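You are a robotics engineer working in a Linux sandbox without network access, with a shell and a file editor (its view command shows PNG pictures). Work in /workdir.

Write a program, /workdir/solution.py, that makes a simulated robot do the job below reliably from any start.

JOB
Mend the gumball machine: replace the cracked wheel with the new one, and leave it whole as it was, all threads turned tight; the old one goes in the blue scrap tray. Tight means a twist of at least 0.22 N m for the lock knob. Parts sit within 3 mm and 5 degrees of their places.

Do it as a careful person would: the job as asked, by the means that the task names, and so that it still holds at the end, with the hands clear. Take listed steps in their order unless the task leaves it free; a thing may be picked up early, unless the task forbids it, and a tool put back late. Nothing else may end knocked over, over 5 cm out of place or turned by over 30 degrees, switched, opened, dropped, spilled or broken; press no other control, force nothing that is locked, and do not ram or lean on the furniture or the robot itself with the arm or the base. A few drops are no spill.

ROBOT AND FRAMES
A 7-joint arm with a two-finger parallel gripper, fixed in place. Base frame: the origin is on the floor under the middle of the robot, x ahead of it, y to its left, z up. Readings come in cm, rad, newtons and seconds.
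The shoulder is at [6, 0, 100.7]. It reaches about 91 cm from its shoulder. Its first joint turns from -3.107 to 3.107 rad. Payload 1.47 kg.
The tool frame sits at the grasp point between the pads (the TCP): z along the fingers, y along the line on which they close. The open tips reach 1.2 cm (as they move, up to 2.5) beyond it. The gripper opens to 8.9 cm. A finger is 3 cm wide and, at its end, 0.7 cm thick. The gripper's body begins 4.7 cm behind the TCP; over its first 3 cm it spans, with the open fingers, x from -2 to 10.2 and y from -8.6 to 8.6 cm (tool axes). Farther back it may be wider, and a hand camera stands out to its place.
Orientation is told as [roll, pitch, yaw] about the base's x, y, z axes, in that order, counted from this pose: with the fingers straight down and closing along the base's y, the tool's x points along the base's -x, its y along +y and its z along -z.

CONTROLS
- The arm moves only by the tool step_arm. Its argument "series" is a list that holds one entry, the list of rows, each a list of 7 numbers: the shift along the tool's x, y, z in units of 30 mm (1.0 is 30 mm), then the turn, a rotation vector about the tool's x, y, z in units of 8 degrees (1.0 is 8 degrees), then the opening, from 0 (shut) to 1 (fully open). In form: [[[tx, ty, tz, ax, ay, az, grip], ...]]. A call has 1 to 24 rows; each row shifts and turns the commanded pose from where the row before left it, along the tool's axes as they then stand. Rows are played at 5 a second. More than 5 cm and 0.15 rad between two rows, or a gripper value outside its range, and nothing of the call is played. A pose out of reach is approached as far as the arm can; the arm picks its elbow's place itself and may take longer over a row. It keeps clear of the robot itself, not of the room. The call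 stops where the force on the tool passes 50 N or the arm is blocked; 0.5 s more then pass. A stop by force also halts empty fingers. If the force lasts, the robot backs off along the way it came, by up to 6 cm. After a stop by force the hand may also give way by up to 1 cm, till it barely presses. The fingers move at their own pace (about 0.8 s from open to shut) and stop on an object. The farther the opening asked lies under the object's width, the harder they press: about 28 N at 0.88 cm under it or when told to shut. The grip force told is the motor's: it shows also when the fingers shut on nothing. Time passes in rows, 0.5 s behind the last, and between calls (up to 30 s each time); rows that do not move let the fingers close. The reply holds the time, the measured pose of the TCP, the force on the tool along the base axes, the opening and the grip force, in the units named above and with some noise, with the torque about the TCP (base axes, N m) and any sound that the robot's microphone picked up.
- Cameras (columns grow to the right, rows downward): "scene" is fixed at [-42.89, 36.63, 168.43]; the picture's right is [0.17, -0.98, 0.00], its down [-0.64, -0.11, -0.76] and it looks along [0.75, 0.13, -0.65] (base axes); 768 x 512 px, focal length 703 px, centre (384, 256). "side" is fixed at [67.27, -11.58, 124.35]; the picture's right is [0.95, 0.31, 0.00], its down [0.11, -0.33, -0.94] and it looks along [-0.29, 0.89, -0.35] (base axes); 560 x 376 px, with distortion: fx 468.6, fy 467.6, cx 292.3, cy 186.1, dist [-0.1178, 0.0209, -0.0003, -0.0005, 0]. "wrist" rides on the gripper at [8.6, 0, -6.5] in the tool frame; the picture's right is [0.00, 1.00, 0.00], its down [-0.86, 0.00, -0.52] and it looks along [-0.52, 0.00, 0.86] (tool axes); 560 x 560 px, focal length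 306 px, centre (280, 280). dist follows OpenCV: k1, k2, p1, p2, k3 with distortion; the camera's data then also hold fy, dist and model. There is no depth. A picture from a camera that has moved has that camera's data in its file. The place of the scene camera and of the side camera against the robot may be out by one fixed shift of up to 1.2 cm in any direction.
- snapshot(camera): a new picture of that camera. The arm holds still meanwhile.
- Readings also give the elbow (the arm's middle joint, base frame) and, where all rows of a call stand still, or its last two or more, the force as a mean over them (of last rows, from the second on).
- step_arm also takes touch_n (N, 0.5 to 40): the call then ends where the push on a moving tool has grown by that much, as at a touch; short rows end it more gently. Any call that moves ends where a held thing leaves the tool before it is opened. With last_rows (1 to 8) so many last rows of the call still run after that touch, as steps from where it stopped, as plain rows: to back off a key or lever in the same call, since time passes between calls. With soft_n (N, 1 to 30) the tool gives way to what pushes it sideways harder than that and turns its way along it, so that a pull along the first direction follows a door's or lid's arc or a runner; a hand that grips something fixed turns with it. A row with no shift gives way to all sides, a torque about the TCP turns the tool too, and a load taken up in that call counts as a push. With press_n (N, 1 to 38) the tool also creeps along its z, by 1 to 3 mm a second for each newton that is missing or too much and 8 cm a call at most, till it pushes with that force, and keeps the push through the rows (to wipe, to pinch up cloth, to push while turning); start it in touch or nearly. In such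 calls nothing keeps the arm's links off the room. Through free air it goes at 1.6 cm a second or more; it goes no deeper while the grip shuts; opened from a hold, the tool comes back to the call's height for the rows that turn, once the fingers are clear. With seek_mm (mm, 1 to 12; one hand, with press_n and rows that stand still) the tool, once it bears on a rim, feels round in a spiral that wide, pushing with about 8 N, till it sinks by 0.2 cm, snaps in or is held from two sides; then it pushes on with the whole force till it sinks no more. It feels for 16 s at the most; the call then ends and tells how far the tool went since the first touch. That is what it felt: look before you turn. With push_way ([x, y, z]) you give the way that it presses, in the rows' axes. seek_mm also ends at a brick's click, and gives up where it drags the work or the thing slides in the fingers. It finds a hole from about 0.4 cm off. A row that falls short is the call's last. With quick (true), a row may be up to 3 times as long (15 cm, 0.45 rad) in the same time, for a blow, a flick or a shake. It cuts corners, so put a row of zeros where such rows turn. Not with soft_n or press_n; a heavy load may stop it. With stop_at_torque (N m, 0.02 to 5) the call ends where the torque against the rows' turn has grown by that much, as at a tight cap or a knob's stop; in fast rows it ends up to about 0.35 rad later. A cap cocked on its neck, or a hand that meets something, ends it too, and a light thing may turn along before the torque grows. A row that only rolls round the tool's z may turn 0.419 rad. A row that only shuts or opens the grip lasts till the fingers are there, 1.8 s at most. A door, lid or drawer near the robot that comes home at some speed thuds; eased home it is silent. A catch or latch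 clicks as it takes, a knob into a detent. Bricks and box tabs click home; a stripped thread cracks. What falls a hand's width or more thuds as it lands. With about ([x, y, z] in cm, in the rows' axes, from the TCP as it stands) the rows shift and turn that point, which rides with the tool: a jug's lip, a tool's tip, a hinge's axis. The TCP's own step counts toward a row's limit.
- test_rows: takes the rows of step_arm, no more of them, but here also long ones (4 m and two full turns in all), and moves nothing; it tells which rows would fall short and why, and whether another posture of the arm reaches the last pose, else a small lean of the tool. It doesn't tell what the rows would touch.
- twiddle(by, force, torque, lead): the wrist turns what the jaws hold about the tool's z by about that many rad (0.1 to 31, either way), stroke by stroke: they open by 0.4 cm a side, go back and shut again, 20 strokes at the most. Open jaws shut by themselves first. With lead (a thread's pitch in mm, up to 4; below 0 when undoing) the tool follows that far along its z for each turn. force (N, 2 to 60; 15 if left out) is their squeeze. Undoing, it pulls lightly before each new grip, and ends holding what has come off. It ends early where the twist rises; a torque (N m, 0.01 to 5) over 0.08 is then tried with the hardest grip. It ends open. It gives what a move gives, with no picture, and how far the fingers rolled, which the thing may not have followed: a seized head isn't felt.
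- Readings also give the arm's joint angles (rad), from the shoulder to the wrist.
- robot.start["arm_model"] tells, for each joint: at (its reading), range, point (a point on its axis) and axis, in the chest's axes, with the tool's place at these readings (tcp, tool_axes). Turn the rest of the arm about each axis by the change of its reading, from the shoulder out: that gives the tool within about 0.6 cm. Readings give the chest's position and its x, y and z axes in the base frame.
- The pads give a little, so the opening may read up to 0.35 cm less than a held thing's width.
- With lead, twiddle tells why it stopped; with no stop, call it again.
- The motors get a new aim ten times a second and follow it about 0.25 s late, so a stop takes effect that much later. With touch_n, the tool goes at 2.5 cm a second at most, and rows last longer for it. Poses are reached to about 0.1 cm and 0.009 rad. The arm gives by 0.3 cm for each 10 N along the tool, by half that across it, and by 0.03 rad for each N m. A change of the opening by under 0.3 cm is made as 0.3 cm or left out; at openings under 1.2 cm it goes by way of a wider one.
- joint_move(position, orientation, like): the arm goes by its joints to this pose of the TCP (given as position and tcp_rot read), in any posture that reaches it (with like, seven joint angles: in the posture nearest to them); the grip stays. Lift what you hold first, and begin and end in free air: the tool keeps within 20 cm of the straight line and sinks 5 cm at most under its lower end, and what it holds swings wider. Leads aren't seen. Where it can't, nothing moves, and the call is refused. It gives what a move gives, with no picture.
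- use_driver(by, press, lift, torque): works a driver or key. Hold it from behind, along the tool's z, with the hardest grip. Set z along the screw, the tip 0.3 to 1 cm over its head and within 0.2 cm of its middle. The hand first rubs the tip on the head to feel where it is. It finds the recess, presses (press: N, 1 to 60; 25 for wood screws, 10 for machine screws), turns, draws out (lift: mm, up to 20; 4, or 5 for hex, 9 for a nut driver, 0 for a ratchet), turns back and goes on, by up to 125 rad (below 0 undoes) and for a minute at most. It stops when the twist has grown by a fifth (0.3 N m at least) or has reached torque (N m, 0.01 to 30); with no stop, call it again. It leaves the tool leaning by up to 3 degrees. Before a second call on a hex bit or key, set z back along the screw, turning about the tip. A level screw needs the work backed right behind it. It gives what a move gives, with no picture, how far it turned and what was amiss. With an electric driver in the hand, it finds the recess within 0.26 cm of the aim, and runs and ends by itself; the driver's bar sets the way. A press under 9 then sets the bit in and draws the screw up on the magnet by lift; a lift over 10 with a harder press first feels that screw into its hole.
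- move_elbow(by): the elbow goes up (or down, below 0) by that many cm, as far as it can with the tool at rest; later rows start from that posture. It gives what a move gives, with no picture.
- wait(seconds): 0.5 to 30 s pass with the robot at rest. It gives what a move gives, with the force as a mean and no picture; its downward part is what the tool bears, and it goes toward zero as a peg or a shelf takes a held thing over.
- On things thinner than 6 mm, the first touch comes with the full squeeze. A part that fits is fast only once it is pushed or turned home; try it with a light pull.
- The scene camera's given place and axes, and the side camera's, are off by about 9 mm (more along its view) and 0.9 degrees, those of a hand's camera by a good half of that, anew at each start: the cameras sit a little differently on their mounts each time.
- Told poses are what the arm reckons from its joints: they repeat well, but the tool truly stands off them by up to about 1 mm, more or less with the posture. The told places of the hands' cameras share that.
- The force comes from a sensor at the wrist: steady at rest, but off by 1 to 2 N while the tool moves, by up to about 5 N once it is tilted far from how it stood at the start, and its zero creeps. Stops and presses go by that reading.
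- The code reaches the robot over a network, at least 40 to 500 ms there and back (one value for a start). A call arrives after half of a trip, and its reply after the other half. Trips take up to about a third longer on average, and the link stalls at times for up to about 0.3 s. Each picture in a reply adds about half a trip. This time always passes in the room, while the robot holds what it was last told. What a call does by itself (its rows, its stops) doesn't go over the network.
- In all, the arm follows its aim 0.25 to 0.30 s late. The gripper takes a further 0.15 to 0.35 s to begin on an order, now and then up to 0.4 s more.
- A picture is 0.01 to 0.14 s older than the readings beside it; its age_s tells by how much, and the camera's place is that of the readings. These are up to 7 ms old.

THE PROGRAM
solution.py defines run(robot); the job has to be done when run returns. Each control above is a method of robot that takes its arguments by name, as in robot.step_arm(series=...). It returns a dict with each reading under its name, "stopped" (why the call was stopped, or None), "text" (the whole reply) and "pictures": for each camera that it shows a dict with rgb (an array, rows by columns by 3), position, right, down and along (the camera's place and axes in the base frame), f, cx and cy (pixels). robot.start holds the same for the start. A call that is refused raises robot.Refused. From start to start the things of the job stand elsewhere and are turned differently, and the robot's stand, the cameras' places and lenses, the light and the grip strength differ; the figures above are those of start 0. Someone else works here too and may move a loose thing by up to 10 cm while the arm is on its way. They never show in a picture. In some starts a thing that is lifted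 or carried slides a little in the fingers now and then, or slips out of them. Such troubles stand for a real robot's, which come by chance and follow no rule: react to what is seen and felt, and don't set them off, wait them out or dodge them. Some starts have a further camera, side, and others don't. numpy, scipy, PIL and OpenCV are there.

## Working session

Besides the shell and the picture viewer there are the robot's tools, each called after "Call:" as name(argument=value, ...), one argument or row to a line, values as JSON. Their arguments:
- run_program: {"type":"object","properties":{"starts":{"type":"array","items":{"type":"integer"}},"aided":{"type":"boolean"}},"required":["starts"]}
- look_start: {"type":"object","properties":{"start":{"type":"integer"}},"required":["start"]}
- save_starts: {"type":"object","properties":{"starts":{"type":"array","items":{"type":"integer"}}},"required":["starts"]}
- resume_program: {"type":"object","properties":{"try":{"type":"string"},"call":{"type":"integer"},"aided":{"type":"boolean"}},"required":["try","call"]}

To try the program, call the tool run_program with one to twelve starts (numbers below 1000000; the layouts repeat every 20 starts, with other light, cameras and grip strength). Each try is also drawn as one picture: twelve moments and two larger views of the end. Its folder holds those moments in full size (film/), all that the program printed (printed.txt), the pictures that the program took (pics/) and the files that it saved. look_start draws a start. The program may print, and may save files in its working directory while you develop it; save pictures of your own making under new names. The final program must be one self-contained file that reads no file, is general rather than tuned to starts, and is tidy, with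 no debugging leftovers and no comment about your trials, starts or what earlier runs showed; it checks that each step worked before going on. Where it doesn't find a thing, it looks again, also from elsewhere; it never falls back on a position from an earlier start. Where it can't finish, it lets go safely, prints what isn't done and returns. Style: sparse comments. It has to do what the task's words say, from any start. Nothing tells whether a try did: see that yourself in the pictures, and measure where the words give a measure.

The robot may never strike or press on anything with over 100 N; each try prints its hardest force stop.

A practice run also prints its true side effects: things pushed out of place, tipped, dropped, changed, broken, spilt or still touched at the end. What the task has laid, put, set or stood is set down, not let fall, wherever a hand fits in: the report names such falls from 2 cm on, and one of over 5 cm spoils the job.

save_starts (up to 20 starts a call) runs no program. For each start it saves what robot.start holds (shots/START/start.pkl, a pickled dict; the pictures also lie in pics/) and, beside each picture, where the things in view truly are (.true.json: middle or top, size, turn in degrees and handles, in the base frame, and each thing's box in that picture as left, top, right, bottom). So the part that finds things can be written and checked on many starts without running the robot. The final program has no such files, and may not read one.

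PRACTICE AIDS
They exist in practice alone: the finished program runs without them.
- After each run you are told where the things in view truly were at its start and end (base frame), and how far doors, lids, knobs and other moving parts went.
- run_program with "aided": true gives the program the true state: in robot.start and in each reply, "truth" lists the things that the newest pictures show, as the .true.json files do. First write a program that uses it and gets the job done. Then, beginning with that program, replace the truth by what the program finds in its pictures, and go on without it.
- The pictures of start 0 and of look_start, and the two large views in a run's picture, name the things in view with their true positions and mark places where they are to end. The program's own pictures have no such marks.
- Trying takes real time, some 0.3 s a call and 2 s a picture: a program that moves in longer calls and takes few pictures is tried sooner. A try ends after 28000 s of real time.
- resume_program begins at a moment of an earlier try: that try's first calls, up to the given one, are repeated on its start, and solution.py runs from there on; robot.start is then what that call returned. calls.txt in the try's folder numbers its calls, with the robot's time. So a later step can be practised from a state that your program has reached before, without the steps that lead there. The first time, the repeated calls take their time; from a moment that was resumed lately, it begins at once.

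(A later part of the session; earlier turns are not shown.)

```bash
cd /workdir && cat src/c_vision.py
```

```text
# ---------------------------------------------------------------- pictures

class View:
    """One picture with its camera; mount is the correction to the told place of the camera."""

    def __init__(self, picture, mount=None, hand=None, width=0.0):
        self.rgb = np.asarray(picture["rgb"])
        self.told = np.array(picture["position"], float)
        self.told_axes = np.array([picture[k] for k in ("right", "down", "along")], float)
        self.focal = float(picture["f"])
        self.centre = np.array([picture["cx"], picture["cy"]]) - 0.5
        self.hand, self.width = hand, width
        self.aim(np.zeros(6) if mount is None else mount)
        self.smooth = cv2.GaussianBlur(self.rgb.astype(np.float32), (0, 0), 0.8)
        gx, gy = (cv2.Sobel(self.smooth, cv2.CV_32F, *way) / 8 for way in ((1, 0), (0, 1)))
        xx, yy, xy = (gx * gx).mean(-1), (gy * gy).mean(-1), (gx * gy).mean(-1)
        self.steepness = np.sqrt(xx + yy)
        self.grain = max(0.5, float(np.percentile(np.r_[self.steepness[self.steepness > 0.03], 0], 35)))
        # The cosine and sine of twice the edge's angle, weighted by how clear the edge is.
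        self.edges = np.dstack([xx - yy, 2 * xy]) / (xx + yy + (2.5 * self.grain) ** 2)[..., None]

    def aim(self, mount):
        self.eye = self.told + mount[:3] @ self.told_axes
        self.axes = turn(mount[3:]) @ self.told_axes

    def project(self, points):
        q = (points - self.eye) @ self.axes.T
        return q[..., :2] / np.maximum(q[..., 2:], 1e-3) * self.focal + self.centre

    def sees(self, points):
        """Whether points are in the picture and not behind the fingers."""
        uv = self.project(points)
        rows, columns = self.rgb.shape[:2]
        ok = (uv > 3).all(-1) & (uv[..., 0] < columns - 4) & (uv[..., 1] < rows - 4)
        if self.hand is None:
            return ok
        to_hand = self.hand.inverse()
        eye = to_hand.carry(self.eye)
        way = to_hand.carry(points) - eye
        way[np.abs(way) < 1e-9] = 1e-9
        tip, half = fingertip(self.width), self.width / 2
        boxes = [((-2.5, -6, -9), (2.5, 6, -4.4))]
        for side in (-1, 1):
            for inner, outer, back, front in ((-0.08, 0.9, -2, 0.12), (-0.08, 1.3, -4.2, -0.8), (-1, 5, -9, -4.0)):
                left, right = sorted((side * (half + inner), side * (half + outer)))
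                boxes.append(((-1.65, left, tip + back), (1.65, right, tip + front)))
        for low, high in boxes:
            a, b = (low - eye) / way, (high - eye) / way
            enter, leave = np.minimum(a, b).max(-1), np.maximum(a, b).min(-1)
            ok &= ~((enter < leave) & (enter < 1) & (leave > 0))
        return ok

    def step_at(self, place):
        """What two pixels span at a place."""
        return 2 * length(place - self.eye) / self.focal

    def excess(self, channel):
        """By how much one colour outweighs the other two, from -1 to 1."""
        own, other = self.smooth[..., channel], np.delete(self.smooth, channel, -1).max(-1)
        return (own - other) / (own + other + 20)


def sample(image, uv):
    flat = np.clip(uv.reshape(-1, 2), -9, 9999).astype(np.float32)
    rows = np.pad(flat, ((0, 1024 - len(flat) % 1024), (0, 0))).reshape(-1, 1024, 2)
    out = cv2.remap(image, rows, None, cv2.INTER_LINEAR, borderMode=cv2.BORDER_REPLICATE)
    return out.reshape((-1,) + image.shape[2:])[:len(flat)].reshape(uv.shape[:-1] + image.shape[2:])


def hidden(points, eye, solids):
    """Whether tubes round the z axis stand between points and the eye."""
    way = eye - points
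    way[np.abs(way[:, 2]) < 1e-6, 2] = 1e-6
    nearest = -(points[:, :2] * way[:, :2]).sum(1) / ((way[:, :2] ** 2).sum(1) + 1e-9)
    behind = np.zeros(len(points), bool)
    for outer, inner, low, high in solids:
        a, b = (low + 0.02 - points[:, 2]) / way[:, 2], (high - 0.02 - points[:, 2]) / way[:, 2]
        a, b = np.maximum(np.minimum(a, b), 0), np.minimum(np.maximum(a, b), 1)
        radii = [length(points[:, :2] + t[:, None] * way[:, :2]) for t in (np.clip(nearest, a, b), a, b)]
        behind |= (a < b) & (radii[0] < outer - 0.04) & (np.maximum(radii[1], radii[2]) > inner)
    return behind


def outline(shape, eye, pitch):
    """Points and tangents of the edges of a shape that are visible from an eye in its frame."""
    points, tangents = [], []
    distance, facing = length(eye[:2]) + 1e-6, bearing(eye)

    def add_ring(middle, r, cosines=(-2, 2)):
        angles = np.linspace(0, 2 * np.pi, max(14, int(2 * np.pi * r / pitch)), endpoint=False)
        angles = facing + angles[(np.cos(angles) > min(cosines)) & (np.cos(angles) < max(cosines))]
        points.append(middle + r * radial(angles))
        tangents.append(radial(angles + np.pi / 2))

    for r, z in shape.rims:
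        add_ring(z * UP, r)
    if shape.holes:
        count, away, r, z = shape.holes
        for k in range(count):
            add_ring(away * radial(2 * np.pi * k / count) + z * UP, r)
    for profile in shape.profiles:
        slopes = [(r1 - r0) / (z1 - z0) for (r0, z0), (r1, z1) in zip(profile, profile[1:])]
        for (r, z), *sides in zip(profile[1:], slopes, slopes[1:]):
            add_ring(z * UP, r, [(r + slope * (eye[2] - z)) / distance for slope in sides])
        for (r0, z0), (r1, z1), slope in zip(profile, profile[1:], slopes):
            cosine = (r0 + slope * (eye[2] - z0)) / distance
            if abs(cosine) < 1:
                count = max(1, round(np.hypot(r1 - r0, z1 - z0) / pitch))
                t = (np.arange(count)[:, None] + 0.5) / count
                for out in radial(facing + np.arccos(cosine) * np.array([-1, 1])):
                    points.append((r0 + (r1 - r0) * t) * out + (z0 + (z1 - z0) * t) * UP)
                    tangents.append(np.tile(unit(slope * out + UP), (count, 1)))
    points, tangents = np.concatenate(points), np.concatenate(tangents)
    seen = ~hidden(points, eye, shape.solids)
    return points[seen], tangents[seen]


def edges_in(view, shape, pose, pitch=0.2):
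    """A posed shape's visible edge points, their pixels and normals, and a count to weigh them against."""
    points, tangents = outline(shape, pose.inverse().carry(view.eye), pitch)
    seen = view.sees(pose.carry(points))
    count = max(seen.sum(), 0.7 * len(seen))
    points, tangents = points[seen], tangents[seen]
    uv = view.project(pose.carry(points))
    along = unit(view.project(pose.carry(points + 0.01 * tangents)) - uv)
    return points, uv, along[:, ::-1] * (1, -1), count


def agreement(view, uv, normals):
    edges = sample(view.edges, uv)
    nx, ny = normals[..., 0], normals[..., 1]
    return edges[..., 0] * (nx * nx - ny * ny) + edges[..., 1] * 2 * nx * ny


def nearest_edges(view, uv, normals, reach):
    """The offset along each normal to the likeliest edge, and how far that can be trusted."""
    steps = np.arange(-reach - 1, reach + 1.01, 0.5)
    line = sample(view.smooth, uv[:, None] + steps[None, :, None] * normals[:, None])
    slope = np.sqrt(((line[:, 2:] - line[:, :-2]) ** 2).mean(-1))
    left, mid, right, steps = slope[:, :-2], slope[:, 1:-1], slope[:, 2:], steps[2:-2]
    clear = mid ** 2 / (mid ** 2 + (3 * view.grain) ** 2) * (mid / (mid.max(1, keepdims=True) + 1e-6)) ** 0.3
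    merit = np.where((mid >= left) & (mid > right), clear * np.exp(-0.5 * (steps / (0.7 * reach)) ** 2), 0)
    rows, best = np.arange(len(uv)), merit.argmax(1)
    left, mid, right = left[rows, best], mid[rows, best], right[rows, best]
    offset = steps[best] + 0.25 * np.clip((left - right) / np.minimum(left - 2 * mid + right, -1e-6), -1, 1)
    trust = np.clip(agreement(view, uv + offset[:, None] * normals, normals), 0, 1)
    return offset, trust * (merit[rows, best] > 0)


# The ways in which a fit may move a pose: each row is a likely shift and turn.
FLAT = np.diag([3, 3, 0, 0, 0, 0.5])[[0, 1, 5]]
UPRIGHT = np.diag([3, 3, 3, 0, 0, 0.5])[[0, 1, 2, 5]]
FREE = np.diag([1, 1, 1, 0.1, 0.1, 0.5])
MOUNT_SPREAD = np.array([0.5, 0.5, 0.5, 0.008, 0.008, 0.008])


def fit(views, shape, pose, freedom=FLAT, reaches=(3, 3, 2, 2, 1.5, 1.5), mount=None):
    """Pull a pose, and the camera's mount if one is given, onto the edges in some pictures."""
    own = len(freedom)
    total = np.r_[np.zeros(own), [] if mount is None else mount / MOUNT_SPREAD]
    for reach in reaches:
        normal, right = np.eye(len(total)), -total
        for view in views:
            points, uv, normals, _ = edges_in(view, shape, pose)
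            if len(points) < 8:
                continue
            offset, trust = nearest_edges(view, uv, normals, reach)
            nudged = [view.project(pose.moved(1e-4 * way).carry(points)) for way in freedom]
            if mount is not None:
                for way in np.diag(MOUNT_SPREAD):
                    view.aim(mount + 1e-4 * way)
                    nudged.append(view.project(pose.carry(points)))
            slopes = ((np.array(nudged) - uv) * normals).sum(-1) / 1e-4
            weight = 0.5 * trust / (1 + (offset / (0.4 * reach)) ** 2) ** 2
            normal += (slopes * weight) @ slopes.T
            right += slopes @ (weight * offset)
        step = np.linalg.solve(normal, right)
        pose, total = pose.moved(step[:own] @ freedom), total + step
        if mount is not None:
            mount[:] = total[own:] * MOUNT_SPREAD
            for view in views:
                view.aim(mount)
    pose.score = rate(views, shape, pose)
    return pose


def rate(views, shape, pose):
    """The share of a posed shape's visible edges that the pictures bear out."""
    good, total = 0.0, 5.0
    for view in views:
        _, uv, normals, count = edges_in(view, shape, pose)
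        total += count
        if len(uv) >= 8:
            offset, trust = nearest_edges(view, uv, normals, 2)
            good += (trust * np.exp(-0.5 * offset ** 2)).sum()
    return float(good / total)


def best_of(poses):
    return max(poses, key=lambda pose: pose.score)


def with_holes(view, shape, pose, freedom):
    """Turn a pose about its own axis till the holes match."""
    if not shape.holes:
        return pose
    holes = Shape([], [], shape.solids, shape.holes)
    turned = [Pose(pose.place, pose.axes @ turn(angle * UP))
              for angle in np.linspace(-np.pi, np.pi, 36, endpoint=False) / shape.holes[0]]
    return fit([view], shape, max(turned, key=lambda pose: rate([view], holes, pose)), freedom)


def search(view, shape, places, freedom=FLAT, axes=None, tries=4):
    """The pose that fits a shape best, starting from the likeliest of many places."""
    axes = np.eye(3) if axes is None else axes
    if not len(places):
        return Pose(np.zeros(3))
    plain, scores = shape.plain(), np.zeros(len(places))
    tiles = np.floor((places - places.min(0)) / 5) @ (1, 1e3, 1e6)
    for tile in np.unique(tiles):
        group = np.flatnonzero(tiles == tile)
        points, _, normals, count = edges_in(view, plain, Pose(places[group].mean(0), axes), 0.4)
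        if len(points) >= 8:
            uv = view.project(places[group, None] + points @ axes.T)
            scores[group] = agreement(view, uv, normals).sum(1) / (count + 5)
    poses = []
    for _ in range(tries):
        place = places[scores.argmax()]
        scores[length(places - place) < 2.5 * view.step_at(place)] = -1
        poses.append(fit([view], plain, Pose(place, axes), freedom))
    return with_holes(view, shape, best_of(poses), freedom)


def search_near(view, shape, middle, radius, rise=0.0):
    places = lattice(middle, radius, view.step_at(middle), rise)
    return search(view, shape, places, UPRIGHT if rise else FLAT)


def find_machine(view, shape, tables, step):
    """Search the whole picture, at the places where both sides of the lid would show red."""
    red = cv2.dilate((view.excess(0) > 0.2).astype(np.float32), np.ones((7, 7)))
    floor, likely = lattice(SHOULDER * (1, 1, 0), 85, step), []
    for table in tables:
        places = floor + table * UP
        for aside, height in ((2.2, 17.2), (-2.2, 17.2)):
            marks = places + aside * view.axes[0] + height * UP
            places = places[sample(red, view.project(marks)) > 0.5]
        likely.append(places[view.sees(places + 9 * UP)])
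    return search(view, shape, np.concatenate(likely), UPRIGHT if len(tables) > 1 else FLAT, tries=6)


def calibrate(views, sightings, shape, mount):
    """Find the camera's mount, and the pose of a shape, from sightings of it in several pictures."""
    marks = np.array([[4, 0, 0], [-4, 0, 0], [0, 4, RIM], [0, -4, RIM], [0, 0, ROD_TOP]], float)
    pixels = [view.project(pose.place + marks @ righting(pose.axes[:, 2])) for view, pose in zip(views, sightings)]

    def misfit(x):
        for view in views:
            view.aim(x[3:])
        misses = [(view.project(x[:3] + marks) - uv).ravel() for view, uv in zip(views, pixels)]
        return np.concatenate(misses + [x[3:] / MOUNT_SPREAD])

    x = least_squares(misfit, np.r_[sightings[-1].place, mount], loss="soft_l1", x_scale="jac").x
    misfit(x)
    mount[:] = x[3:]
    return fit(views, shape, Pose(x[:3]), UPRIGHT, (3, 3, 2, 2, 2, 1.5, 1.5, 1.5), mount)


def find_tray(view, table, near, radius):
    """The pose of a blue patch of the tray's size that lies wholly in the picture, or None."""
    step, count = 0.25, int(radius / 0.25) + 40
    across = np.arange(-count, count + 1) * step
    cells = np.stack(np.meshgrid(near[0] + across, near[1] + across, [table]), -1)[:, :, 0]
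    blue = (view.excess(2) > 0.09).astype(np.uint8)
    patches = np.zeros_like(blue)
    cv2.fillPoly(patches, cv2.findContours(blue, cv2.RETR_EXTERNAL, cv2.CHAIN_APPROX_SIMPLE)[0], 1)
    inside = sample(patches, view.project(cells + 0.3 * UP)) & sample(patches, view.project(cells + 2.0 * UP))
    trays = []
    for contour in cv2.findContours(inside, cv2.RETR_EXTERNAL, cv2.CHAIN_APPROX_SIMPLE)[0]:
        middle, size, angle = cv2.minAreaRect(contour)
        short, long = sorted(np.array(size) * step)
        tray = Pose(cells[0, 0] + np.r_[middle, 0] * step, turn(np.radians(angle) * UP))
        tray.score = cv2.contourArea(contour) * step ** 2 / (short * long + 1)
        if 9.5 < short and long < 14 and tray.score > 0.75 and view.sees(tray.place + 6 * radial(np.arange(6.0))).all():
            trays.append(tray)
    return best_of(trays) if trays else None
```

```bash
cd /workdir && cat src/d_arm.py src/e_table.py
```

```text
# ---------------------------------------------------------------- the arm

class Arm:
    def __init__(self, robot):
        self.robot, self.mount = robot, np.zeros(6)
        self.note(robot.start)
        self.aim, self.opening = self.pose, min(self.width, FULL_OPENING)

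    def note(self, reply):
        axes = Rotation.from_euler("xyz", reply["tcp_rot"]).as_matrix() @ FINGERS_DOWN
        self.pose = Pose(np.array(reply["position"], float), axes)
        self.width, self.joints, self.stopped = reply["width"], reply["joint angles"], reply["stopped"]
        self.force, self.twist = np.array(reply["contact_force"], float), reply["moment"][2]

    def use(self, control, **arguments):
        """Call a control that leaves the hand at a pose of its own choosing."""
        self.note(getattr(self.robot, control)(**arguments))
        self.aim = self.pose

    def play(self, rows, **options):
        grip = float(self.opening / FULL_OPENING)
        self.note(self.robot.step_arm(series=[[[*map(float, row), grip] for row in rows]], **options))

    def line(self, goal, step=4.0, swing=0.13, **options):
        """Go straight to a pose; tells whether the hand got there."""
        shift, spin = goal.place - self.aim.place, turn_vector(self.aim.axes.T @ goal.axes)
        count = int(max(1, np.ceil(length(shift) / step), np.ceil(length(spin) / swing)))
        rows = [np.r_[shift @ self.aim.axes @ turn(spin * k / count) / 3, np.degrees(spin) / 8] / count
                for k in range(count)]
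        for first in range(0, count, 24):
            self.play(rows[first:first + 24], **options)
            if self.stopped:
                break
        miss, skew = self.pose.place - goal.place, turn_vector(self.pose.axes @ goal.axes.T)
        if self.stopped or length(miss) > 0.35 or length(skew) > 0.03:
            self.aim = self.pose
            return not self.stopped and length(miss) < 0.8 and length(skew) < 0.06
        self.aim = goal.moved(np.r_[miss * min(0.5, length(shift) / 30), skew * min(0.5, length(spin))])
        return True

    def to_height(self, z, step=2.5, **options):
        return self.line(self.aim.shifted((z - self.aim.place[2]) * UP), step, **options)

    def roll(self, angle, swing=0.4, **options):
        """Turn about the fingers' axis, clockwise as seen from behind them; tells how far the wrist went."""
        count, start = int(min(24, np.ceil(abs(angle) / swing + 1e-6))), self.joints[6]
        self.play([(0, 0, 0, 0, 0, np.degrees(angle) / 8 / count)] * count, **options)
        self.aim = self.pose
        return self.joints[6] - start

    def screw(self, angle, point):
        """Press down lightly, and turn clockwise about the upright through a point of the tool's frame."""
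        down, count = -self.pose.axes[2], int(np.ceil(angle / 0.13))
        self.play([np.r_[0, 0, 0, down * np.degrees(angle) / 8 / count]] * count,
                  press_n=3, push_way=down.tolist(), about=point.tolist())
        self.aim = self.pose

    def wind(self, wrist):
        self.roll(wrist - self.joints[6])

    def rest(self, rows=2, **options):
        self.play(np.zeros((rows, 6)), **options)

    def jaws(self, opening):
        self.opening = opening
        self.rest()

    def feel_for_hole(self):
        self.rest(4, press_n=3, seek_mm=4, push_way=(-self.pose.axes[2]).tolist())
        self.aim = self.pose

    def look(self):
        self.rest()
        return View(self.robot.snapshot(camera="wrist")["pictures"]["wrist"], self.mount, self.pose, self.width)

    def look_from_afar(self):
        return View(self.robot.snapshot(camera="scene")["pictures"]["scene"])


EASY_REACH, FULL_REACH, LEAST_REACH = 60.5, 63.4, 23.0


def stretch(places, axes):
    """How far the wrist stands from the shoulder."""
    way = places - 24.7 * axes[:, 2] - SHOULDER
    along = way @ axes[:, 2]
    return np.hypot(along, np.sqrt((way ** 2).sum(-1) - along ** 2) - 7.6)


def swing_at(places, yaw):
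    return wrap(bearing(places - SHOULDER) - yaw - 2.8) + 2.8


def within_reach(pose):
    """The pose, with the hand leaning back toward the shoulder if need be."""
    hinge = np.cross(radial(bearing(pose.place - SHOULDER)), UP)
    for lean in np.arange(0, 0.7, 0.03):
        axes = turn(lean * hinge) @ pose.axes
        if stretch(pose.place, axes) < EASY_REACH:
            break
    return Pose(pose.place, axes)


def looking_at(point, distance, elevation, swing, tilt):
    """The hand's pose with its camera at a distance from a point, swung round from the shoulder's side."""
    yaw = bearing(point - SHOULDER) - swing
    eye = point + distance * (np.sin(elevation) * UP - np.cos(elevation) * radial(yaw))
    axes = hand_axes(yaw, tilt)
    return Pose(eye - axes @ (8.6, 0, -6.5), axes)


def hand_balls(width):
    """Balls (x, y, z, r) that cover the hand, in the tool's frame."""
    tip, half = fingertip(width), width / 2
    balls = [(0, 0, -16, 4.2), (0, 0, -21, 4.5), (0, 0, -26, 6.0), (9, 0, -8, 2.0), (5.5, 0, -10, 2.3),
             (-3.8, 0, -10, 2.4)]
    for side in (-1, 1):
        balls += [(x, side * (half + 0.3), tip - 0.6, 0.65) for x in (-1, 0, 1)]
        balls += [(0, side * (half + 0.4), tip - 2.4, 1.5), (0, side * (half + 1.2), tip - 5, 1.7),
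                  (0, side * (half + 2.6), -6, 1.9), (0, side * 2.4, -7.3, 2.8), (0, side * 1.5, -11.5, 3.9)]
    return np.array(balls)


# ---------------------------------------------------------------- room on the table

def gap(points, radii, columns):
    """The least room between balls, along the last axis but one, and columns (x, y, top, r)."""
    if not len(columns):
        return np.full(points.shape[:-2], 99.0)
    aside = np.maximum(apart(points[..., None, :], columns[:, :3]) - columns[:, 3], 0)
    above = np.maximum(points[..., 2:] - columns[:, 2], 0)
    return (np.hypot(aside, above).min(-1) - radii).min(-1)


class Table:
    """A map of where the table top is bare."""
    STEP, HALF, TALLEST = 0.5, 110, 27.0

    def __init__(self, middle):
        self.middle = middle
        across = np.arange(-self.HALF, self.HALF + 1) * self.STEP
        self.cells = middle + np.stack(np.meshgrid(across, across, [0.0]), -1)[:, :, 0]
        self.bare = np.zeros(self.cells.shape[:2], bool)
        self.margins = self.walls = np.zeros(self.bare.shape, np.float32)

    def add(self, view, columns):
        """Take in the plain stretches that have the colour of the table round the machine, and join it."""
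        seen = view.sees(self.cells) & (length(self.cells - view.eye) < 75)
        for x, y, top, radius in columns:
            foot = np.array([x, y, self.middle[2]])
            tube = (radius + 0.3, 0, 0, top - foot[2] + 0.3)
            seen[seen] = ~hidden(self.cells[seen] - foot, view.eye - foot, [tube])
        uv = view.project(self.cells)
        colours = sample(view.smooth, uv) + 1
        light = colours.mean(-1)
        steepness = sample(cv2.dilate(view.steepness, np.ones((5, 5))), uv)
        plain = seen & (steepness < 2.2 * view.grain + 0.012 * light)
        seeds = plain & (self.bare | (apart(self.cells, self.middle) < 10.5))
        if seeds.sum() < 20:
            return
        tint = colours / light[..., None]
        plain &= (light > 0.5 * np.median(light[seeds])) & (length(tint - np.median(tint[seeds], 0)) < 0.2)
        plain = cv2.morphologyEx(plain.astype(np.uint8), cv2.MORPH_OPEN, np.ones((5, 5)))
        labels = cv2.connectedComponents(plain, connectivity=4)[1]
        votes = np.bincount(labels[seeds], minlength=labels.max() + 1)
        self.bare |= (votes[labels] >= 15) & (labels > 0)

    def finish(self, columns):
        """Known things may leave; whatever else lies beyond the machine is taken to be tall."""
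        under = (apart(self.cells[..., None, :], columns[:, :3]) < columns[:, 3] + 1.5).any(-1)
        top = cv2.morphologyEx((self.bare | under).astype(np.uint8), cv2.MORPH_CLOSE, np.ones((5, 5)))
        beyond = (self.cells - self.middle) @ radial(bearing(self.middle - SHOULDER)) > 8
        self.margins, self.walls = (self.STEP * cv2.distanceTransform(free, cv2.DIST_L2, 5)
                                    for free in (top, top | ~beyond))

    def read(self, layer, points):
        return sample(layer, (points - self.middle)[..., :2] / self.STEP + self.HALF)

    def wall_gap(self, points, radii):
        above = np.maximum(points[..., 2] - self.middle[2] - self.TALLEST, 0)
        return (np.hypot(self.read(self.walls, points), above) - radii).min(-1)

    def spots(self, radius):
        return self.cells[::2, ::2][self.margins[::2, ::2] > radius]
```

```bash
cd /workdir && cat src/f_job.py
```

```text
# ---------------------------------------------------------------- the job

HOPELESS = -25
CRUISE = 12.0
TRAY_FLOOR = 0.4
# The knob's thread: its lead per rad, its length and the turn that starts it in rad, its twist in N m.
LEAD, THREAD, FIRST_TURN, TIGHT = 0.1 / (2 * np.pi), 12 * np.pi, 2.0, 0.22
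# The wrist's angles at the ends of a stroke and at rest.
STROKE, WRIST_AT_REST = 2.3, -1.6
YAW_STEP = np.radians(5)
OTHER_TILTS = (0.0, -0.4, -0.8)
# Views of the machine: distance, elevation, swing and tilt.
SURVEY = [(38, 1.05, 0.4, 0.1), (32, 1.1, 1.9, 0.0), (25, 0.6, 1.75, 0.6), (25, 0.5, 0.5, 0.66), (24, 1.15, 0.9, 0.05)]


class Slipped(Trouble):
    """The part has left the fingers."""


class Cramped(Trouble):
    """There is no room or reach for the hand."""


class Job:
    def __init__(self, robot):
        self.robot, self.arm = robot, Arm(robot)
        self.parts = list_parts()
        self.knob, self.lid, self.globe, self.baffle, self.old, self.new = self.parts
        self.machine = self.tray = self.table = None
        self.held = self.hold = None

    # What stands where.

    def on_machine(self, height):
        return self.machine.place + height * UP

    def machine_shape(self):
        shape = BODY
        for part in (self.lid, self.knob):
            if part.seated:
                shape = shape.plus(part.shape, part.seat)
        return shape

    def columns(self, skip=()):
        """The known things as upright columns (x, y, top, r)."""
        columns = [(*self.on_machine(RIM), 7.5), (*self.on_machine(ROD_TOP), 0.3)]
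        if self.tray and self.tray not in skip:
            corners = self.tray.carry(5.0 * radial(np.pi / 4 * np.arange(1, 8, 2)) + 2.2 * UP)
            columns += [(*corner, 3.0) for corner in corners] + [(*self.tray.carry(2.2 * UP), 6.0)]
        for part in self.parts:
            if part is not self.held and part not in skip and (part.seated or part.pose):
                foot = self.on_machine(part.seat) if part.seated else part.pose.place
                columns.append((*(foot + part.height * UP), part.radius))
        return np.array(columns)

    def note_machine(self, view):
        """Measure the machine anew in a picture; tells whether it was there."""
        for radius in (1.0, 13.0):
            pose = search_near(view, self.machine_shape(), self.machine.place, radius)
            if pose.score > SEEN:
                self.machine = pose
                return True
        return False

    def in_tray(self, places):
        return (np.abs(self.tray.inverse().carry(places)[..., :2]) < 5).all(-1)

    def note_part(self, view, part, radius=13.0):
        """Measure a loose part anew, within a radius of where it was."""
        middle = np.r_[part.pose.place[:2], self.machine.place[2]]
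        places = lattice(middle, radius, max(0.15, view.step_at(middle)))
        places[:, 2] += TRAY_FLOOR * self.in_tray(places)
        places = places[gap(places[:, None], part.radius - 2.5, self.columns([part, self.tray])) > 0]
        pose = best_of(search(view, part.shape, places[apart(places, middle) <= near], axes=turn(part.pose.yaw * UP))
                       for near in (0.2, 1.5, radius))
        if pose.score > part.seen:
            part.pose = pose
        return pose.score > part.seen

    def note_tray(self, view):
        tray = find_tray(view, self.machine.place[2], self.tray.place, 22)
        self.tray = tray or self.tray
        return tray is not None

    def note_hold(self, view):
        """Measure how the held part sits: between the pads it can slide, mostly downward, and pitch."""
        part, hand = self.held, self.arm.pose
        was = hand @ self.hold
        x, y, z = hand.axes.T
        lever = was.place - hand.carry((0.6, 0, 2.0))
        freedom = np.array([[*(0.15 * x), 0, 0, 0], [*(0.2 * z), 0, 0, 0], [*(0.08 * y), 0, 0, 0],
                            [*np.cross(0.02 * y, lever), *(0.02 * y)], [0, 0, 0, *(0.01 * np.cross(y, UP))],
                            [0, 0, 0, *(0.05 * was.axes[:, 2])]])

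        def worth(pose):
            slide = pose.carry(part.height * UP) - was.carry(part.height * UP)
            return (pose.score - 0.12 * abs(slide[2]) - 0.3 * length(slide[:2])
                    - 0.5 * length(pose.axes[:, 2] - was.axes[:, 2]))

        poses = [fit([view], part.shape, was, freedom)]
        if poses[0].score < 0.6:
            slides = lattice(np.zeros(3), 0.4, 0.08) @ (x, z, y)
            for pitch in (0, -3, 3, -6, 6, -10, 10, -15, 15):
                start = was.moved(pitch * freedom[3])
                poses += [search(view, part.shape, start.place + slides - drop * UP, freedom, start.axes, 1)
                          for drop in (0.3, 0.9)]
        best = max(poses, key=worth)
        if best.score > 0.6 * part.seen:
            self.hold = hand.inverse() @ best

    def hunt(self, name, near, notice):
        """Look down on the table from one place after another, till a thing is noticed."""
        ring = self.machine.place + 17 * radial(bearing(self.machine.place - SHOULDER) + np.radians([90, 150, 230, 40]))
        for point, swing in [(near, 0.5), (near, 1.6), *zip(ring, (0.5, 1.0, 0.5, 1.4))]:
            if notice(self.view_from(looking_at(np.r_[point[:2], self.machine.place[2]], 38, 1.05, swing, 0.1))):
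                return
        if not notice(self.arm.look_from_afar()):
            raise Trouble(f"the {name} is not to be seen")

    def hunt_part(self, part):
        self.hunt(part.name, part.pose.place, lambda view: self.note_part(view, part, 35))

    # Choosing poses and ways.

    def merit(self, part, places, yaw, columns, lift):
        """How well the hand can take or leave a part at places; below HOPELESS it cannot."""
        grip, balls = part.grip(np.zeros(3), yaw), hand_balls(part.opening)
        points = places[..., None, :] + grip.carry(balls[:, :3])
        room = gap(points, balls[:, 3], columns)
        low, high = (stretch(places + grip.place + rise * UP, grip.axes) for rise in (0, lift))
        swing, (least, best, most) = swing_at(places, yaw), part.swings
        hopeless = ((room < 0.3) | (np.maximum(low, high) > FULL_REACH) | (low < LEAST_REACH)
                    | (swing < least - 0.04) | (swing > most + 0.04))
        return (np.minimum(room, 2.5) + 0.3 * np.minimum(self.table.wall_gap(points, balls[:, 3]), 2.5)
                - 0.3 * np.maximum(high - EASY_REACH + 2, 0) - 0.15 * np.maximum(LEAST_REACH + 6 - low, 0)
                - 0.4 * np.abs(swing - best) + 2 * HOPELESS * hopeless)

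    def yaws_at(self, part, place, phase=None):
        """The yaws for the hand at a place on the table or, with None, on the machine, and their merits."""
        if place is None:
            place, lift = self.on_machine(part.seat), ROD_TOP + 1 - part.seat
            columns = self.columns([other for other in self.parts if other.seated or other is part])[2:]
        else:
            lift, columns = 3.0, self.columns([part, self.tray] if self.in_tray(place) else [part])
        yaws = bearing(place - SHOULDER) - np.arange(part.swings[0], part.swings[2] + 0.01, YAW_STEP)
        if phase is not None:
            yaws += wrap(phase - yaws[0], YAW_STEP)
        return yaws, np.array([self.merit(part, place, yaw, columns, lift) for yaw in yaws])

    def askew(self, part, yaw):
        """The cost of leaving a part turned otherwise than it was."""
        weight = 0 if part is self.knob else 40 if part.shape.holes else 1
        return weight * np.minimum(np.abs(wrap(yaw - part.home_yaw, part.period)), 0.3)

    def best_yaw(self, part, yaws, merits):
        if merits.max() < HOPELESS:
            raise Cramped(f"there is no room for the hand at the {part.name}")
        return yaws[merits.argmax()]

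    def find_spot(self, wanted):
        """A spot for a part that leaves room for the work in between, and for the parts that come after it."""
        jobs, parts = [(self.globe, None), (self.old, None)], [wanted]
        if self.old.seated:
            jobs += [(self.old, self.tray.place), (self.new, self.new.pose.place)]
            parts = [part for part in (self.globe, self.baffle, self.lid, self.knob) if part.seated or part is wanted]
        work, columns = [], self.columns([wanted])
        for part, place in jobs:
            yaws, merits = self.yaws_at(part, place)
            work.append((part, part.grip(self.on_machine(part.seat) if place is None else place, yaws[merits.argmax()])))
        for part in parts:
            usual, spots = replace(part), self.table.spots(part.radius + 0.8)
            spots = spots[gap(spots[:, None], part.radius, columns) > 1.0]
            if not len(spots):
                continue
            worth = (np.minimum(gap(spots[:, None], part.radius, columns), 3) * 0.6
                     + np.minimum(self.table.read(self.table.margins, spots) - part.radius, 4) * 0.6
                     - 0.04 * apart(spots, self.machine.place) - 0.1 * np.maximum(apart(spots, SHOULDER) - 62, 0))
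            for other, hand in work:
                balls = hand_balls(other.opening)
                room = [gap(hand.carry(balls[:, :3]), balls[:, 3], np.r_[spot + part.height * UP, part.radius][None])
                        for spot in spots]
                worth += 1.5 * np.minimum(np.array(room) - 2.5, 0)
            yaws = np.radians(np.arange(-90, 90, 10))
            merits = np.array([worth + self.merit(usual, spots, yaw, columns, 5.0) for yaw in yaws])
            k, j = np.unravel_index(merits.argmax(), merits.shape)
            if merits[k, j] > HOPELESS:
                if part is wanted:
                    return spots[j]
                columns = np.vstack([columns, np.r_[spots[j] + part.height * UP, part.radius]])
                work.append((part, usual.grip(spots[j], yaws[k])))
        raise Trouble(f"there is no room to lay the {wanted.name} aside")

    def room_at(self, hand, columns):
        balls = hand_balls(max(self.arm.width, self.arm.opening))
        room = gap(hand.carry(balls[:, :3]), balls[:, 3], columns)
        if self.held:
            pose = hand @ self.hold
            under = pose.place - self.held.radius * np.sin(pose.lean) * UP
            room = min(room, gap(under[None], 0, columns + (0, 0, 0, self.held.radius)))
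        return float(room)

    def move(self, goal, step=4.0):
        if not self.arm.line(goal, min(step, 2.5) if self.held else step):
            self.check_grip()
            raise Trouble(f"the arm did not get where it should ({self.arm.stopped})")

    def travel(self, goal):
        """Go up, across and down, no higher than it takes to clear the things on the table."""
        start, columns = self.arm.aim, self.columns()
        swings = [swing_at(end.place, hand_yaw(end)) for end in (start, goal)]
        if abs(swings[0] - swings[1]) > 2.5:
            middle = (start.place + goal.place) / 2 + 6 * UP
            self.travel(self.raised(Pose(middle, hand_axes(bearing(middle - SHOULDER) - np.mean(swings), 0.0))))
            start = self.arm.aim
        need = min(2.5, self.room_at(start, columns) - 0.1, self.room_at(goal, columns) - 0.1)
        for height in min(start.place[2], goal.place[2]) + np.arange(0, 30, 1.0):
            a, b = (end if end.place[2] >= height - 0.01 else within_reach(end.shifted((height - end.place[2]) * UP))
                    for end in (start, goal))
            way = np.r_[b.place - a.place, turn_vector(b.axes @ a.axes.T)]
            if all(self.room_at(a.moved(t * way), columns) >= need for t in np.linspace(0, 1, 40)):
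                break
        for pose in ([a] if a is not start else []) + [b] + ([goal] if b is not goal else []):
            self.move(pose)

    def raised(self, hand):
        """A pose, within reach and above whatever is in its way."""
        while self.room_at(within_reach(hand), self.columns()) < 0.9:
            hand = hand.shifted(0.5 * UP)
        return within_reach(hand)

    def view_from(self, hand):
        self.travel(self.raised(hand))
        return self.arm.look()

    def carrying(self, place, yaw):
        """The hand's pose that has the held part upright at a place."""
        axes = hand_axes(yaw, self.held.tilt)
        axes = righting(axes @ self.hold.axes[:, 2]) @ axes
        return Pose(place - axes @ self.hold.place, axes)

    def view_machine(self, part, yaw):
        """Look at the machine from just above its top, with the hand turned as for a part."""
        for attempt in range(6):
            if attempt in (2, 4):
                self.hunt("machine", self.machine.place, self.note_machine)
            place = self.on_machine(ROD_TOP + 1.2) - (9 * part.tilt + 6 * (attempt % 2)) * radial(yaw)
            if self.held:
                view = self.view_from(self.carrying(place, yaw))
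            else:
                view = self.view_from(Pose(place + 5.5 * UP, hand_axes(yaw, part.tilt)))
            if self.note_machine(view):
                return view
        raise Trouble("the machine could not be measured")

    # Finding everything.

    def sight_machine(self):
        """A first place for the machine, with the hand's camera above it."""
        arm, shape = self.arm, self.machine_shape()
        afar = View(self.robot.start["pictures"]["scene"])
        for sweep in (0.8, 0.3, 1.3, -0.2):
            guess = find_machine(afar, shape, [USUAL_TABLE], 0.35)
            point = guess.place if guess.score > 0.3 else SHOULDER * (1, 1, 0) + 55 * radial(sweep) + USUAL_TABLE * UP
            hand = within_reach(looking_at(point + 9 * UP, *SURVEY[0]))
            try:
                arm.use("joint_move", position=hand.place.tolist(),
                        orientation=Rotation.from_matrix(hand.axes @ FINGERS_DOWN).as_euler("xyz").tolist(),
                        like=[float(bearing(point - SHOULDER)), 0.0, 0.0, 1.6, 0.0, 1.6, SURVEY[0][2] - np.pi])
            except self.robot.Refused:
                self.move(hand)
            view = arm.look()
            self.machine = find_machine(view, shape, USUAL_TABLE + np.arange(-3, 3.1, 0.3), 0.22)
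            if self.machine.score > SEEN:
                return afar, view
            afar = arm.look_from_afar()
        raise Trouble("the machine is not to be seen")

    def survey(self):
        shape = self.machine_shape()
        afar, first = self.sight_machine()
        views, sightings, extra = [], [], []
        for k, spec in enumerate(SURVEY):
            view = self.view_from(looking_at(self.on_machine(9), *spec)) if k else first
            pose = fit([view], shape, search_near(view, shape, self.machine.place, 2.0, 1.6), FREE)
            extra.append(view)
            if pose.score > 0.8 * SEEN:
                views.append(view)
                sightings.append(pose)
        if len(views) < 4:
            raise Trouble("the machine could not be measured")
        self.machine = calibrate(views, sightings, shape, self.arm.mount)
        self.machine.axes = np.eye(3)
< truncated lines 293-373 >
...        part.shape.holes)
        return search(view, shape, lattice(self.on_machine(part.seat), 0.15, 0.1, 0.6), UPRIGHT)

    def withdraw(self, part):
        """Rise straight off a part, with the fingers open."""
        clear = self.on_machine(ROD_TOP + 5.2)[2] if part.seated else self.arm.aim.place[2] + 4.5
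        self.move(self.arm.aim.shifted(1.0 * UP), 1.0)
        self.move(within_reach(self.arm.aim.shifted((clear - self.arm.aim.place[2]) * UP)), 2.5)

    def grasp(self, part):
        self.arm.jaws(0.0)
        if abs(self.arm.width - part.hub) > 0.3:
            self.arm.jaws(part.opening)
            return False
        hold = self.arm.pose.inverse() @ part.pose
        self.held, self.hold = part, Pose(hold.place * (1, 0, 1), hold.axes)
        return True

    def slide(self, z):
        """Go straight up or down to a height, and give way where the rod pushes sideways."""
        arm = self.arm
        free = arm.force
        for _ in range(6):
            if arm.to_height(z, 0.5, touch_n=5) or abs(arm.pose.place[2] - z) < 0.25:
                return True
            self.check_grip()
            arm.rest()
            push = arm.force - free
            arm.line(arm.pose.shifted(np.clip(0.02 * push, -0.15, 0.15)), 0.2)
        return False

    def grip(self, part):
        for _ in range(3):
            self.reach_for(part)
            if self.grasp(part):
                return
            self.withdraw(part)
        raise Trouble(f"the {part.name} could not be gripped")

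    def take(self, part):
        self.grip(part)
        if part.seated:
            if not self.slide(self.arm.aim.place[2] + ROD_TOP + 1.2 - part.seat):
                raise Trouble(f"the {part.name} sticks on the rod")
            part.seated = False
        else:
            self.move(self.arm.aim.shifted(3 * UP), 1.0)
        self.check_grip()

    def release(self):
        part, self.held = self.held, None
        part.pose = self.arm.pose @ self.hold
        self.arm.jaws(part.opening)
        self.withdraw(part)

    def set_down(self, place, yaw):
        """Stand the held part at a place; tells whether it came down as far as that."""
        arm = self.arm
        self.travel(within_reach(self.carrying(place + 4.5 * UP, yaw)))
        self.note_hold(arm.look())
        self.check_grip()
        goal = self.carrying(place, yaw)
        arm.line(goal.shifted(2.6 * UP), 1.0)
        for attempt in range(3):
            arm.line(goal.shifted(-1.0 * UP), 0.25, touch_n=2.5)
            self.check_grip()
            if arm.pose.place[2] < goal.place[2] + 0.2 + 0.2 * attempt:
                self.release()
                return True
        self.move(goal.shifted(4.5 * UP), 1.0)
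        return False

    def lay_aside(self, part):
        for _ in range(4):
            spot = self.find_spot(part)
            yaws, merits = self.yaws_at(part, spot)
            if merits.max() > HOPELESS and self.set_down(spot, yaws[merits.argmax()]):
                if not self.note_part(self.arm.look(), part):
                    self.hunt_part(part)
                return
            self.table.margins[apart(self.table.cells, spot) < part.radius + 2] = 0
        raise Trouble(f"the {part.name} could not be laid aside")

    def bring_out(self, part):
        """Move a loose part to where it can be taken as usual, with the hand tilted any way that fits."""
        def best_merit(tilt):
            part.tilt = tilt
            return self.yaws_at(part, part.pose.place)[1].max()

        try:
            part.tilt = max(OTHER_TILTS, key=best_merit)
            self.take(part)
            self.lay_aside(part)
        finally:
            part.tilt = part.usual_tilt

    def scrap(self, part):
        for _ in range(4):
            yaw, was = self.best_yaw(part, *self.yaws_at(part, self.tray.place)), self.tray.place
            view = self.view_from(self.carrying(was + CRUISE * UP - 7 * radial(yaw), yaw))
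            if not self.note_tray(view):
                self.hunt("blue tray", was, self.note_tray)
            elif apart(was, self.tray.place) < 2 and self.set_down(self.tray.place + TRAY_FLOOR * UP, yaw):
                if not self.note_part(self.arm.look(), part):
                    self.hunt_part(part)
                if self.in_tray(part.pose.place):
                    return
                self.take(part)
        raise Trouble(f"the {part.name} could not be laid in the tray")

    def thread(self, part, yaw):
        """Get the held part's bore over the end of the rod."""
        arm = self.arm
        mouth = ROD_TOP - (0.5 if part is self.lid else 0)
        depth = 0.3 if part is self.knob else 0.7
        for attempt in range(5):
            self.travel(within_reach(self.carrying(self.on_machine(ROD_TOP + 1.0), yaw)))
            view = arm.look()
            self.check_grip()
            self.note_hold(view)
            self.move(self.carrying(self.on_machine(mouth + 0.3), yaw), 0.5)
            end = arm.aim.place[2] - 0.3 - depth
            if not arm.to_height(end, 0.05, touch_n=1.5) and attempt:
                arm.feel_for_hole()
            self.check_grip()
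            if arm.pose.place[2] < end + 0.5 * depth:
                return
            self.move(arm.aim.shifted(1.0 * UP), 0.5)
            if attempt:
                self.view_machine(part, yaw)
        raise Trouble(f"the {part.name} does not go on the rod")

    def put_on(self, part):
        arm = self.arm
        phase = part.home_yaw - Pose(np.zeros(3), hand_axes(0.0, part.tilt) @ self.hold.axes).yaw
        yaws, merits = self.yaws_at(part, None, phase)
        yaw = self.best_yaw(part, yaws, merits - self.askew(part, part.home_yaw + yaws - phase))
        self.note_hold(self.view_machine(part, yaw))
        self.check_grip()
        if part is self.globe:
            self.travel(within_reach(self.carrying(self.on_machine(ROD_TOP + 1.0), yaw)))
            self.move(self.carrying(self.on_machine(ROD_TOP - 4), yaw))
            self.move(self.carrying(self.on_machine(RIM + 2), yaw))
            self.note_hold(arm.look())
            self.move(self.carrying(self.on_machine(RIM + 0.9), yaw), 0.5)
        else:
            self.thread(part, yaw)
        part.seated = True
        self.seat(part)

    def seat(self, part):
        """Lower the held part along the rod till it bears, and let go."""
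        arm = self.arm
        home = self.on_machine(part.seat)[2] - (arm.pose.axes @ self.hold.place)[2]
        if arm.pose.place[2] < home + 1 or self.slide(home + 0.9):
            arm.to_height(home - 0.6, 0.1, touch_n=3)
        if arm.pose.place[2] > home + 0.15:
            arm.feel_for_hole()
        self.check_grip()
        self.release()

    def align(self, part):
        """Turn a part on its seat, till its holes stand as they stood."""
        arm = self.arm
        self.grip(part)
        seen = self.see_seated(arm.look(), part)
        error = wrap(part.home_yaw - (seen if seen.score > part.seen else part.pose).yaw, part.period)
        rod = Pose(part.pose.place)
        arm.line(rod.moved(np.r_[0.2 * UP, np.clip(error, -0.4, 0.4) * UP]) @ rod.inverse() @ arm.aim, 0.2, 0.05, touch_n=8)
        self.seat(part)

    # The lock knob.

    def grip_knob(self, wrist, left, hold):
        """Grip the knob anew at a wrist angle, with so many rad of thread left; tells the unloaded readings."""
        arm, knob = self.arm, self.knob
        self.loose_knob(wrist)
        knob.pose = Pose(self.on_machine(knob.seat + LEAD * np.clip(left, 0, THREAD)))
        self.move(Pose(knob.pose.place + hold * UP, hand_axes(hand_yaw(arm.pose), 0.0)), 0.5)
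        free, slack = arm.force, arm.twist
        if not self.grasp(knob):
            raise Trouble("the lock knob could not be gripped")
        self.give_way(free)
        return free, slack

    def loose_knob(self, wrist):
        self.held = None
        self.arm.jaws(self.knob.opening)
        self.arm.wind(wrist)

    def give_way(self, free):
        """The rod stands where it pushes the hand to."""
        for _ in range(6):
            push = (self.arm.force - free) * (1, 1, 0)
            if length(push) < 1.8:
                break
            shift = 0.012 * push * min(1, 6 / length(push))
            self.machine.place = self.machine.place + shift
            self.arm.line(self.arm.aim.shifted(shift))

    def unscrew(self, knob):
        arm, left = self.arm, 0.0
        self.reach_for(knob)
        for _ in range(14):
            free, _ = self.grip_knob(STROKE, left, knob.hold)
            low = arm.pose.place[2]
            left -= arm.roll(-2 * STROKE, press_n=3, push_way=[0, 0, -1])
            if arm.pose.place[2] > low + 0.2 and (arm.pose.place[2] > low + 1.5 or arm.to_height(low + 1.6, 0.2, touch_n=4)):
                knob.seated = False
                arm.wind(WRIST_AT_REST)
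                return self.check_grip()
            self.give_way(free)
        raise Trouble("the lock knob does not come off")

    def start_thread(self, knob):
        """Turn the knob onto the rod till it withstands a pull."""
        arm = self.arm
        yaw = self.best_yaw(knob, *self.yaws_at(knob, None))
        for _ in range(4):
            self.note_hold(self.view_machine(knob, yaw))
            self.thread(knob, yaw)
            arm.screw(FIRST_TURN, self.hold.place)
            caught = not arm.to_height(arm.aim.place[2] + 2.0, 0.1, touch_n=6)
            self.check_grip()
            if caught:
                knob.seated = True
                return
            arm.wind(WRIST_AT_REST)
        raise Trouble("the lock knob does not catch its thread")

    def screw_on(self, knob):
        self.start_thread(knob)
        arm, left = self.arm, THREAD - FIRST_TURN
        for _ in range(14):
            free, _ = self.grip_knob(-STROKE, left, knob.hold)
            left -= arm.roll(2 * STROKE, press_n=3, stop_at_torque=0.15)
            if left < (3 if arm.stopped else -3):
                return
            self.give_way(free)
        raise Trouble("the lock knob does not run down its thread")

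    def twist_knob(self, wrist, hold, angle, limit=5.0):
        """Turn the seated knob on in short steps; tells whether the twist has reached a limit."""
        arm = self.arm
        free, slack = self.grip_knob(wrist, 0.0, hold)
        for _ in range(round(angle / 0.12)):
            arm.roll(0.12, 0.045, stop_at_torque=float(np.clip(limit - arm.twist + slack, 0.05, 5.0)))
            if arm.stopped:
                return True
            self.give_way(free)
        return False

    def tighten(self):
        """Turn on with the knob deep between the pads, till it withstands a test with the fingertips."""
        knob, deep = self.knob, 1.9
        self.twist_knob(WRIST_AT_REST - 0.6, deep, 0.6)
        for test in (1.35, 1.25, 1.15):
            self.twist_knob(WRIST_AT_REST, deep, 0.6)
            tight = self.twist_knob(WRIST_AT_REST + 0.6, knob.hold, 0.85, test * TIGHT)
            if tight:
                break
        self.loose_knob(WRIST_AT_REST)
        self.withdraw(knob)
        if not tight:
            raise Trouble("the lock knob does not get tight")

    # The whole job.

    def recover(self, part):
        """Find a part that has slipped: on the rod, or where it fell."""
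        part.seated = apart(part.pose.place, self.machine.place) < 1.5 and part.pose.place[2] < self.on_machine(ROD_TOP)[2]
        self.arm.jaws(part.opening)
        self.withdraw(part)
        if not part.seated:
            self.hunt_part(part)

    def fetch(self, part):
        try:
            self.unscrew(part) if part is self.knob and part.seated else self.take(part)
        except Cramped:
            if part.seated:
                raise
            self.bring_out(part)
            self.take(part)

    def shift(self, part, leave):
        for _ in range(5):
            try:
                self.fetch(part)
                return leave(part)
            except Slipped as trouble:
                print(f"Once more: {trouble}.")
                self.recover(part)
        raise Trouble(f"the {part.name} keeps slipping")

    def refit(self, part):
        """Put a part on, and set it right till it is seen to sit well."""
        self.shift(part, self.put_on)
        for attempt in range(6):
            view = self.view_machine(part, self.best_yaw(part, *self.yaws_at(part, None)))
            seen = self.see_seated(view, part)
            if seen.score < 0.8 * part.seen or length(seen.place - self.on_machine(part.seat)) > 0.35:
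                self.shift(part, self.put_on)
            elif part.shape.holes and abs(wrap(seen.yaw - part.home_yaw, part.period)) > np.radians(2.5 + attempt):
                with suppress(Slipped):
                    self.align(part)
            else:
                return
        raise Trouble(f"the {part.name} does not sit as it should")

    def swap_wheels(self):
        self.shift(self.old, self.scrap)
        self.new.home_yaw = self.old.home_yaw

    def inspect(self):
        if not self.note_machine(self.view_from(looking_at(self.on_machine(9), *SURVEY[0]))):
            self.hunt("machine", self.machine.place, self.note_machine)

    def steps(self):
        return [("find the machine, the tray and the new wheel", self.survey),
                *[(f"take the {part.name} off", partial(self.shift, part, self.lay_aside)) for part in self.parts[:4]],
                ("lay the cracked wheel in the tray", self.swap_wheels),
                *[(f"fit the {part.name}", partial(self.refit, part))
                  for part in (self.new, self.baffle, self.globe, self.lid)],
                ("screw the lock knob on", partial(self.shift, self.knob, self.screw_on)),
                ("tighten the lock knob", self.tighten),
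                ("look the machine over", self.inspect)]

    def let_go(self):
        """Put down whatever is held, and take the hand clear."""
        arm, part = self.arm, self.held
        with suppress(Trouble, self.robot.Refused):
            if part and not part.seated and apart(arm.pose.carry(self.hold.place), self.machine.place) < 1.5:
                self.slide(arm.pose.place[2] + 2.0)
            if part and not part.seated:
                self.lay_aside(part)
        with suppress(Trouble, self.robot.Refused):
            if self.held:
                arm.to_height(self.machine.place[2], 0.5, touch_n=4)
                self.release()
            elif self.machine and self.room_at(arm.pose, self.columns()) < 3:
                arm.to_height(self.on_machine(ROD_TOP + 6)[2], 0.5, touch_n=8)


def run(robot):
    job = Job(robot)
    steps = job.steps()
    for done, (_, step) in enumerate(steps):
        try:
            step()
        except (Trouble, robot.Refused) as trouble:
            job.let_go()
            print(f"Stopped: {trouble}. Not done: {'; '.join(name for name, _ in steps[done:])}.")
            return
    print("The machine is mended.")
```

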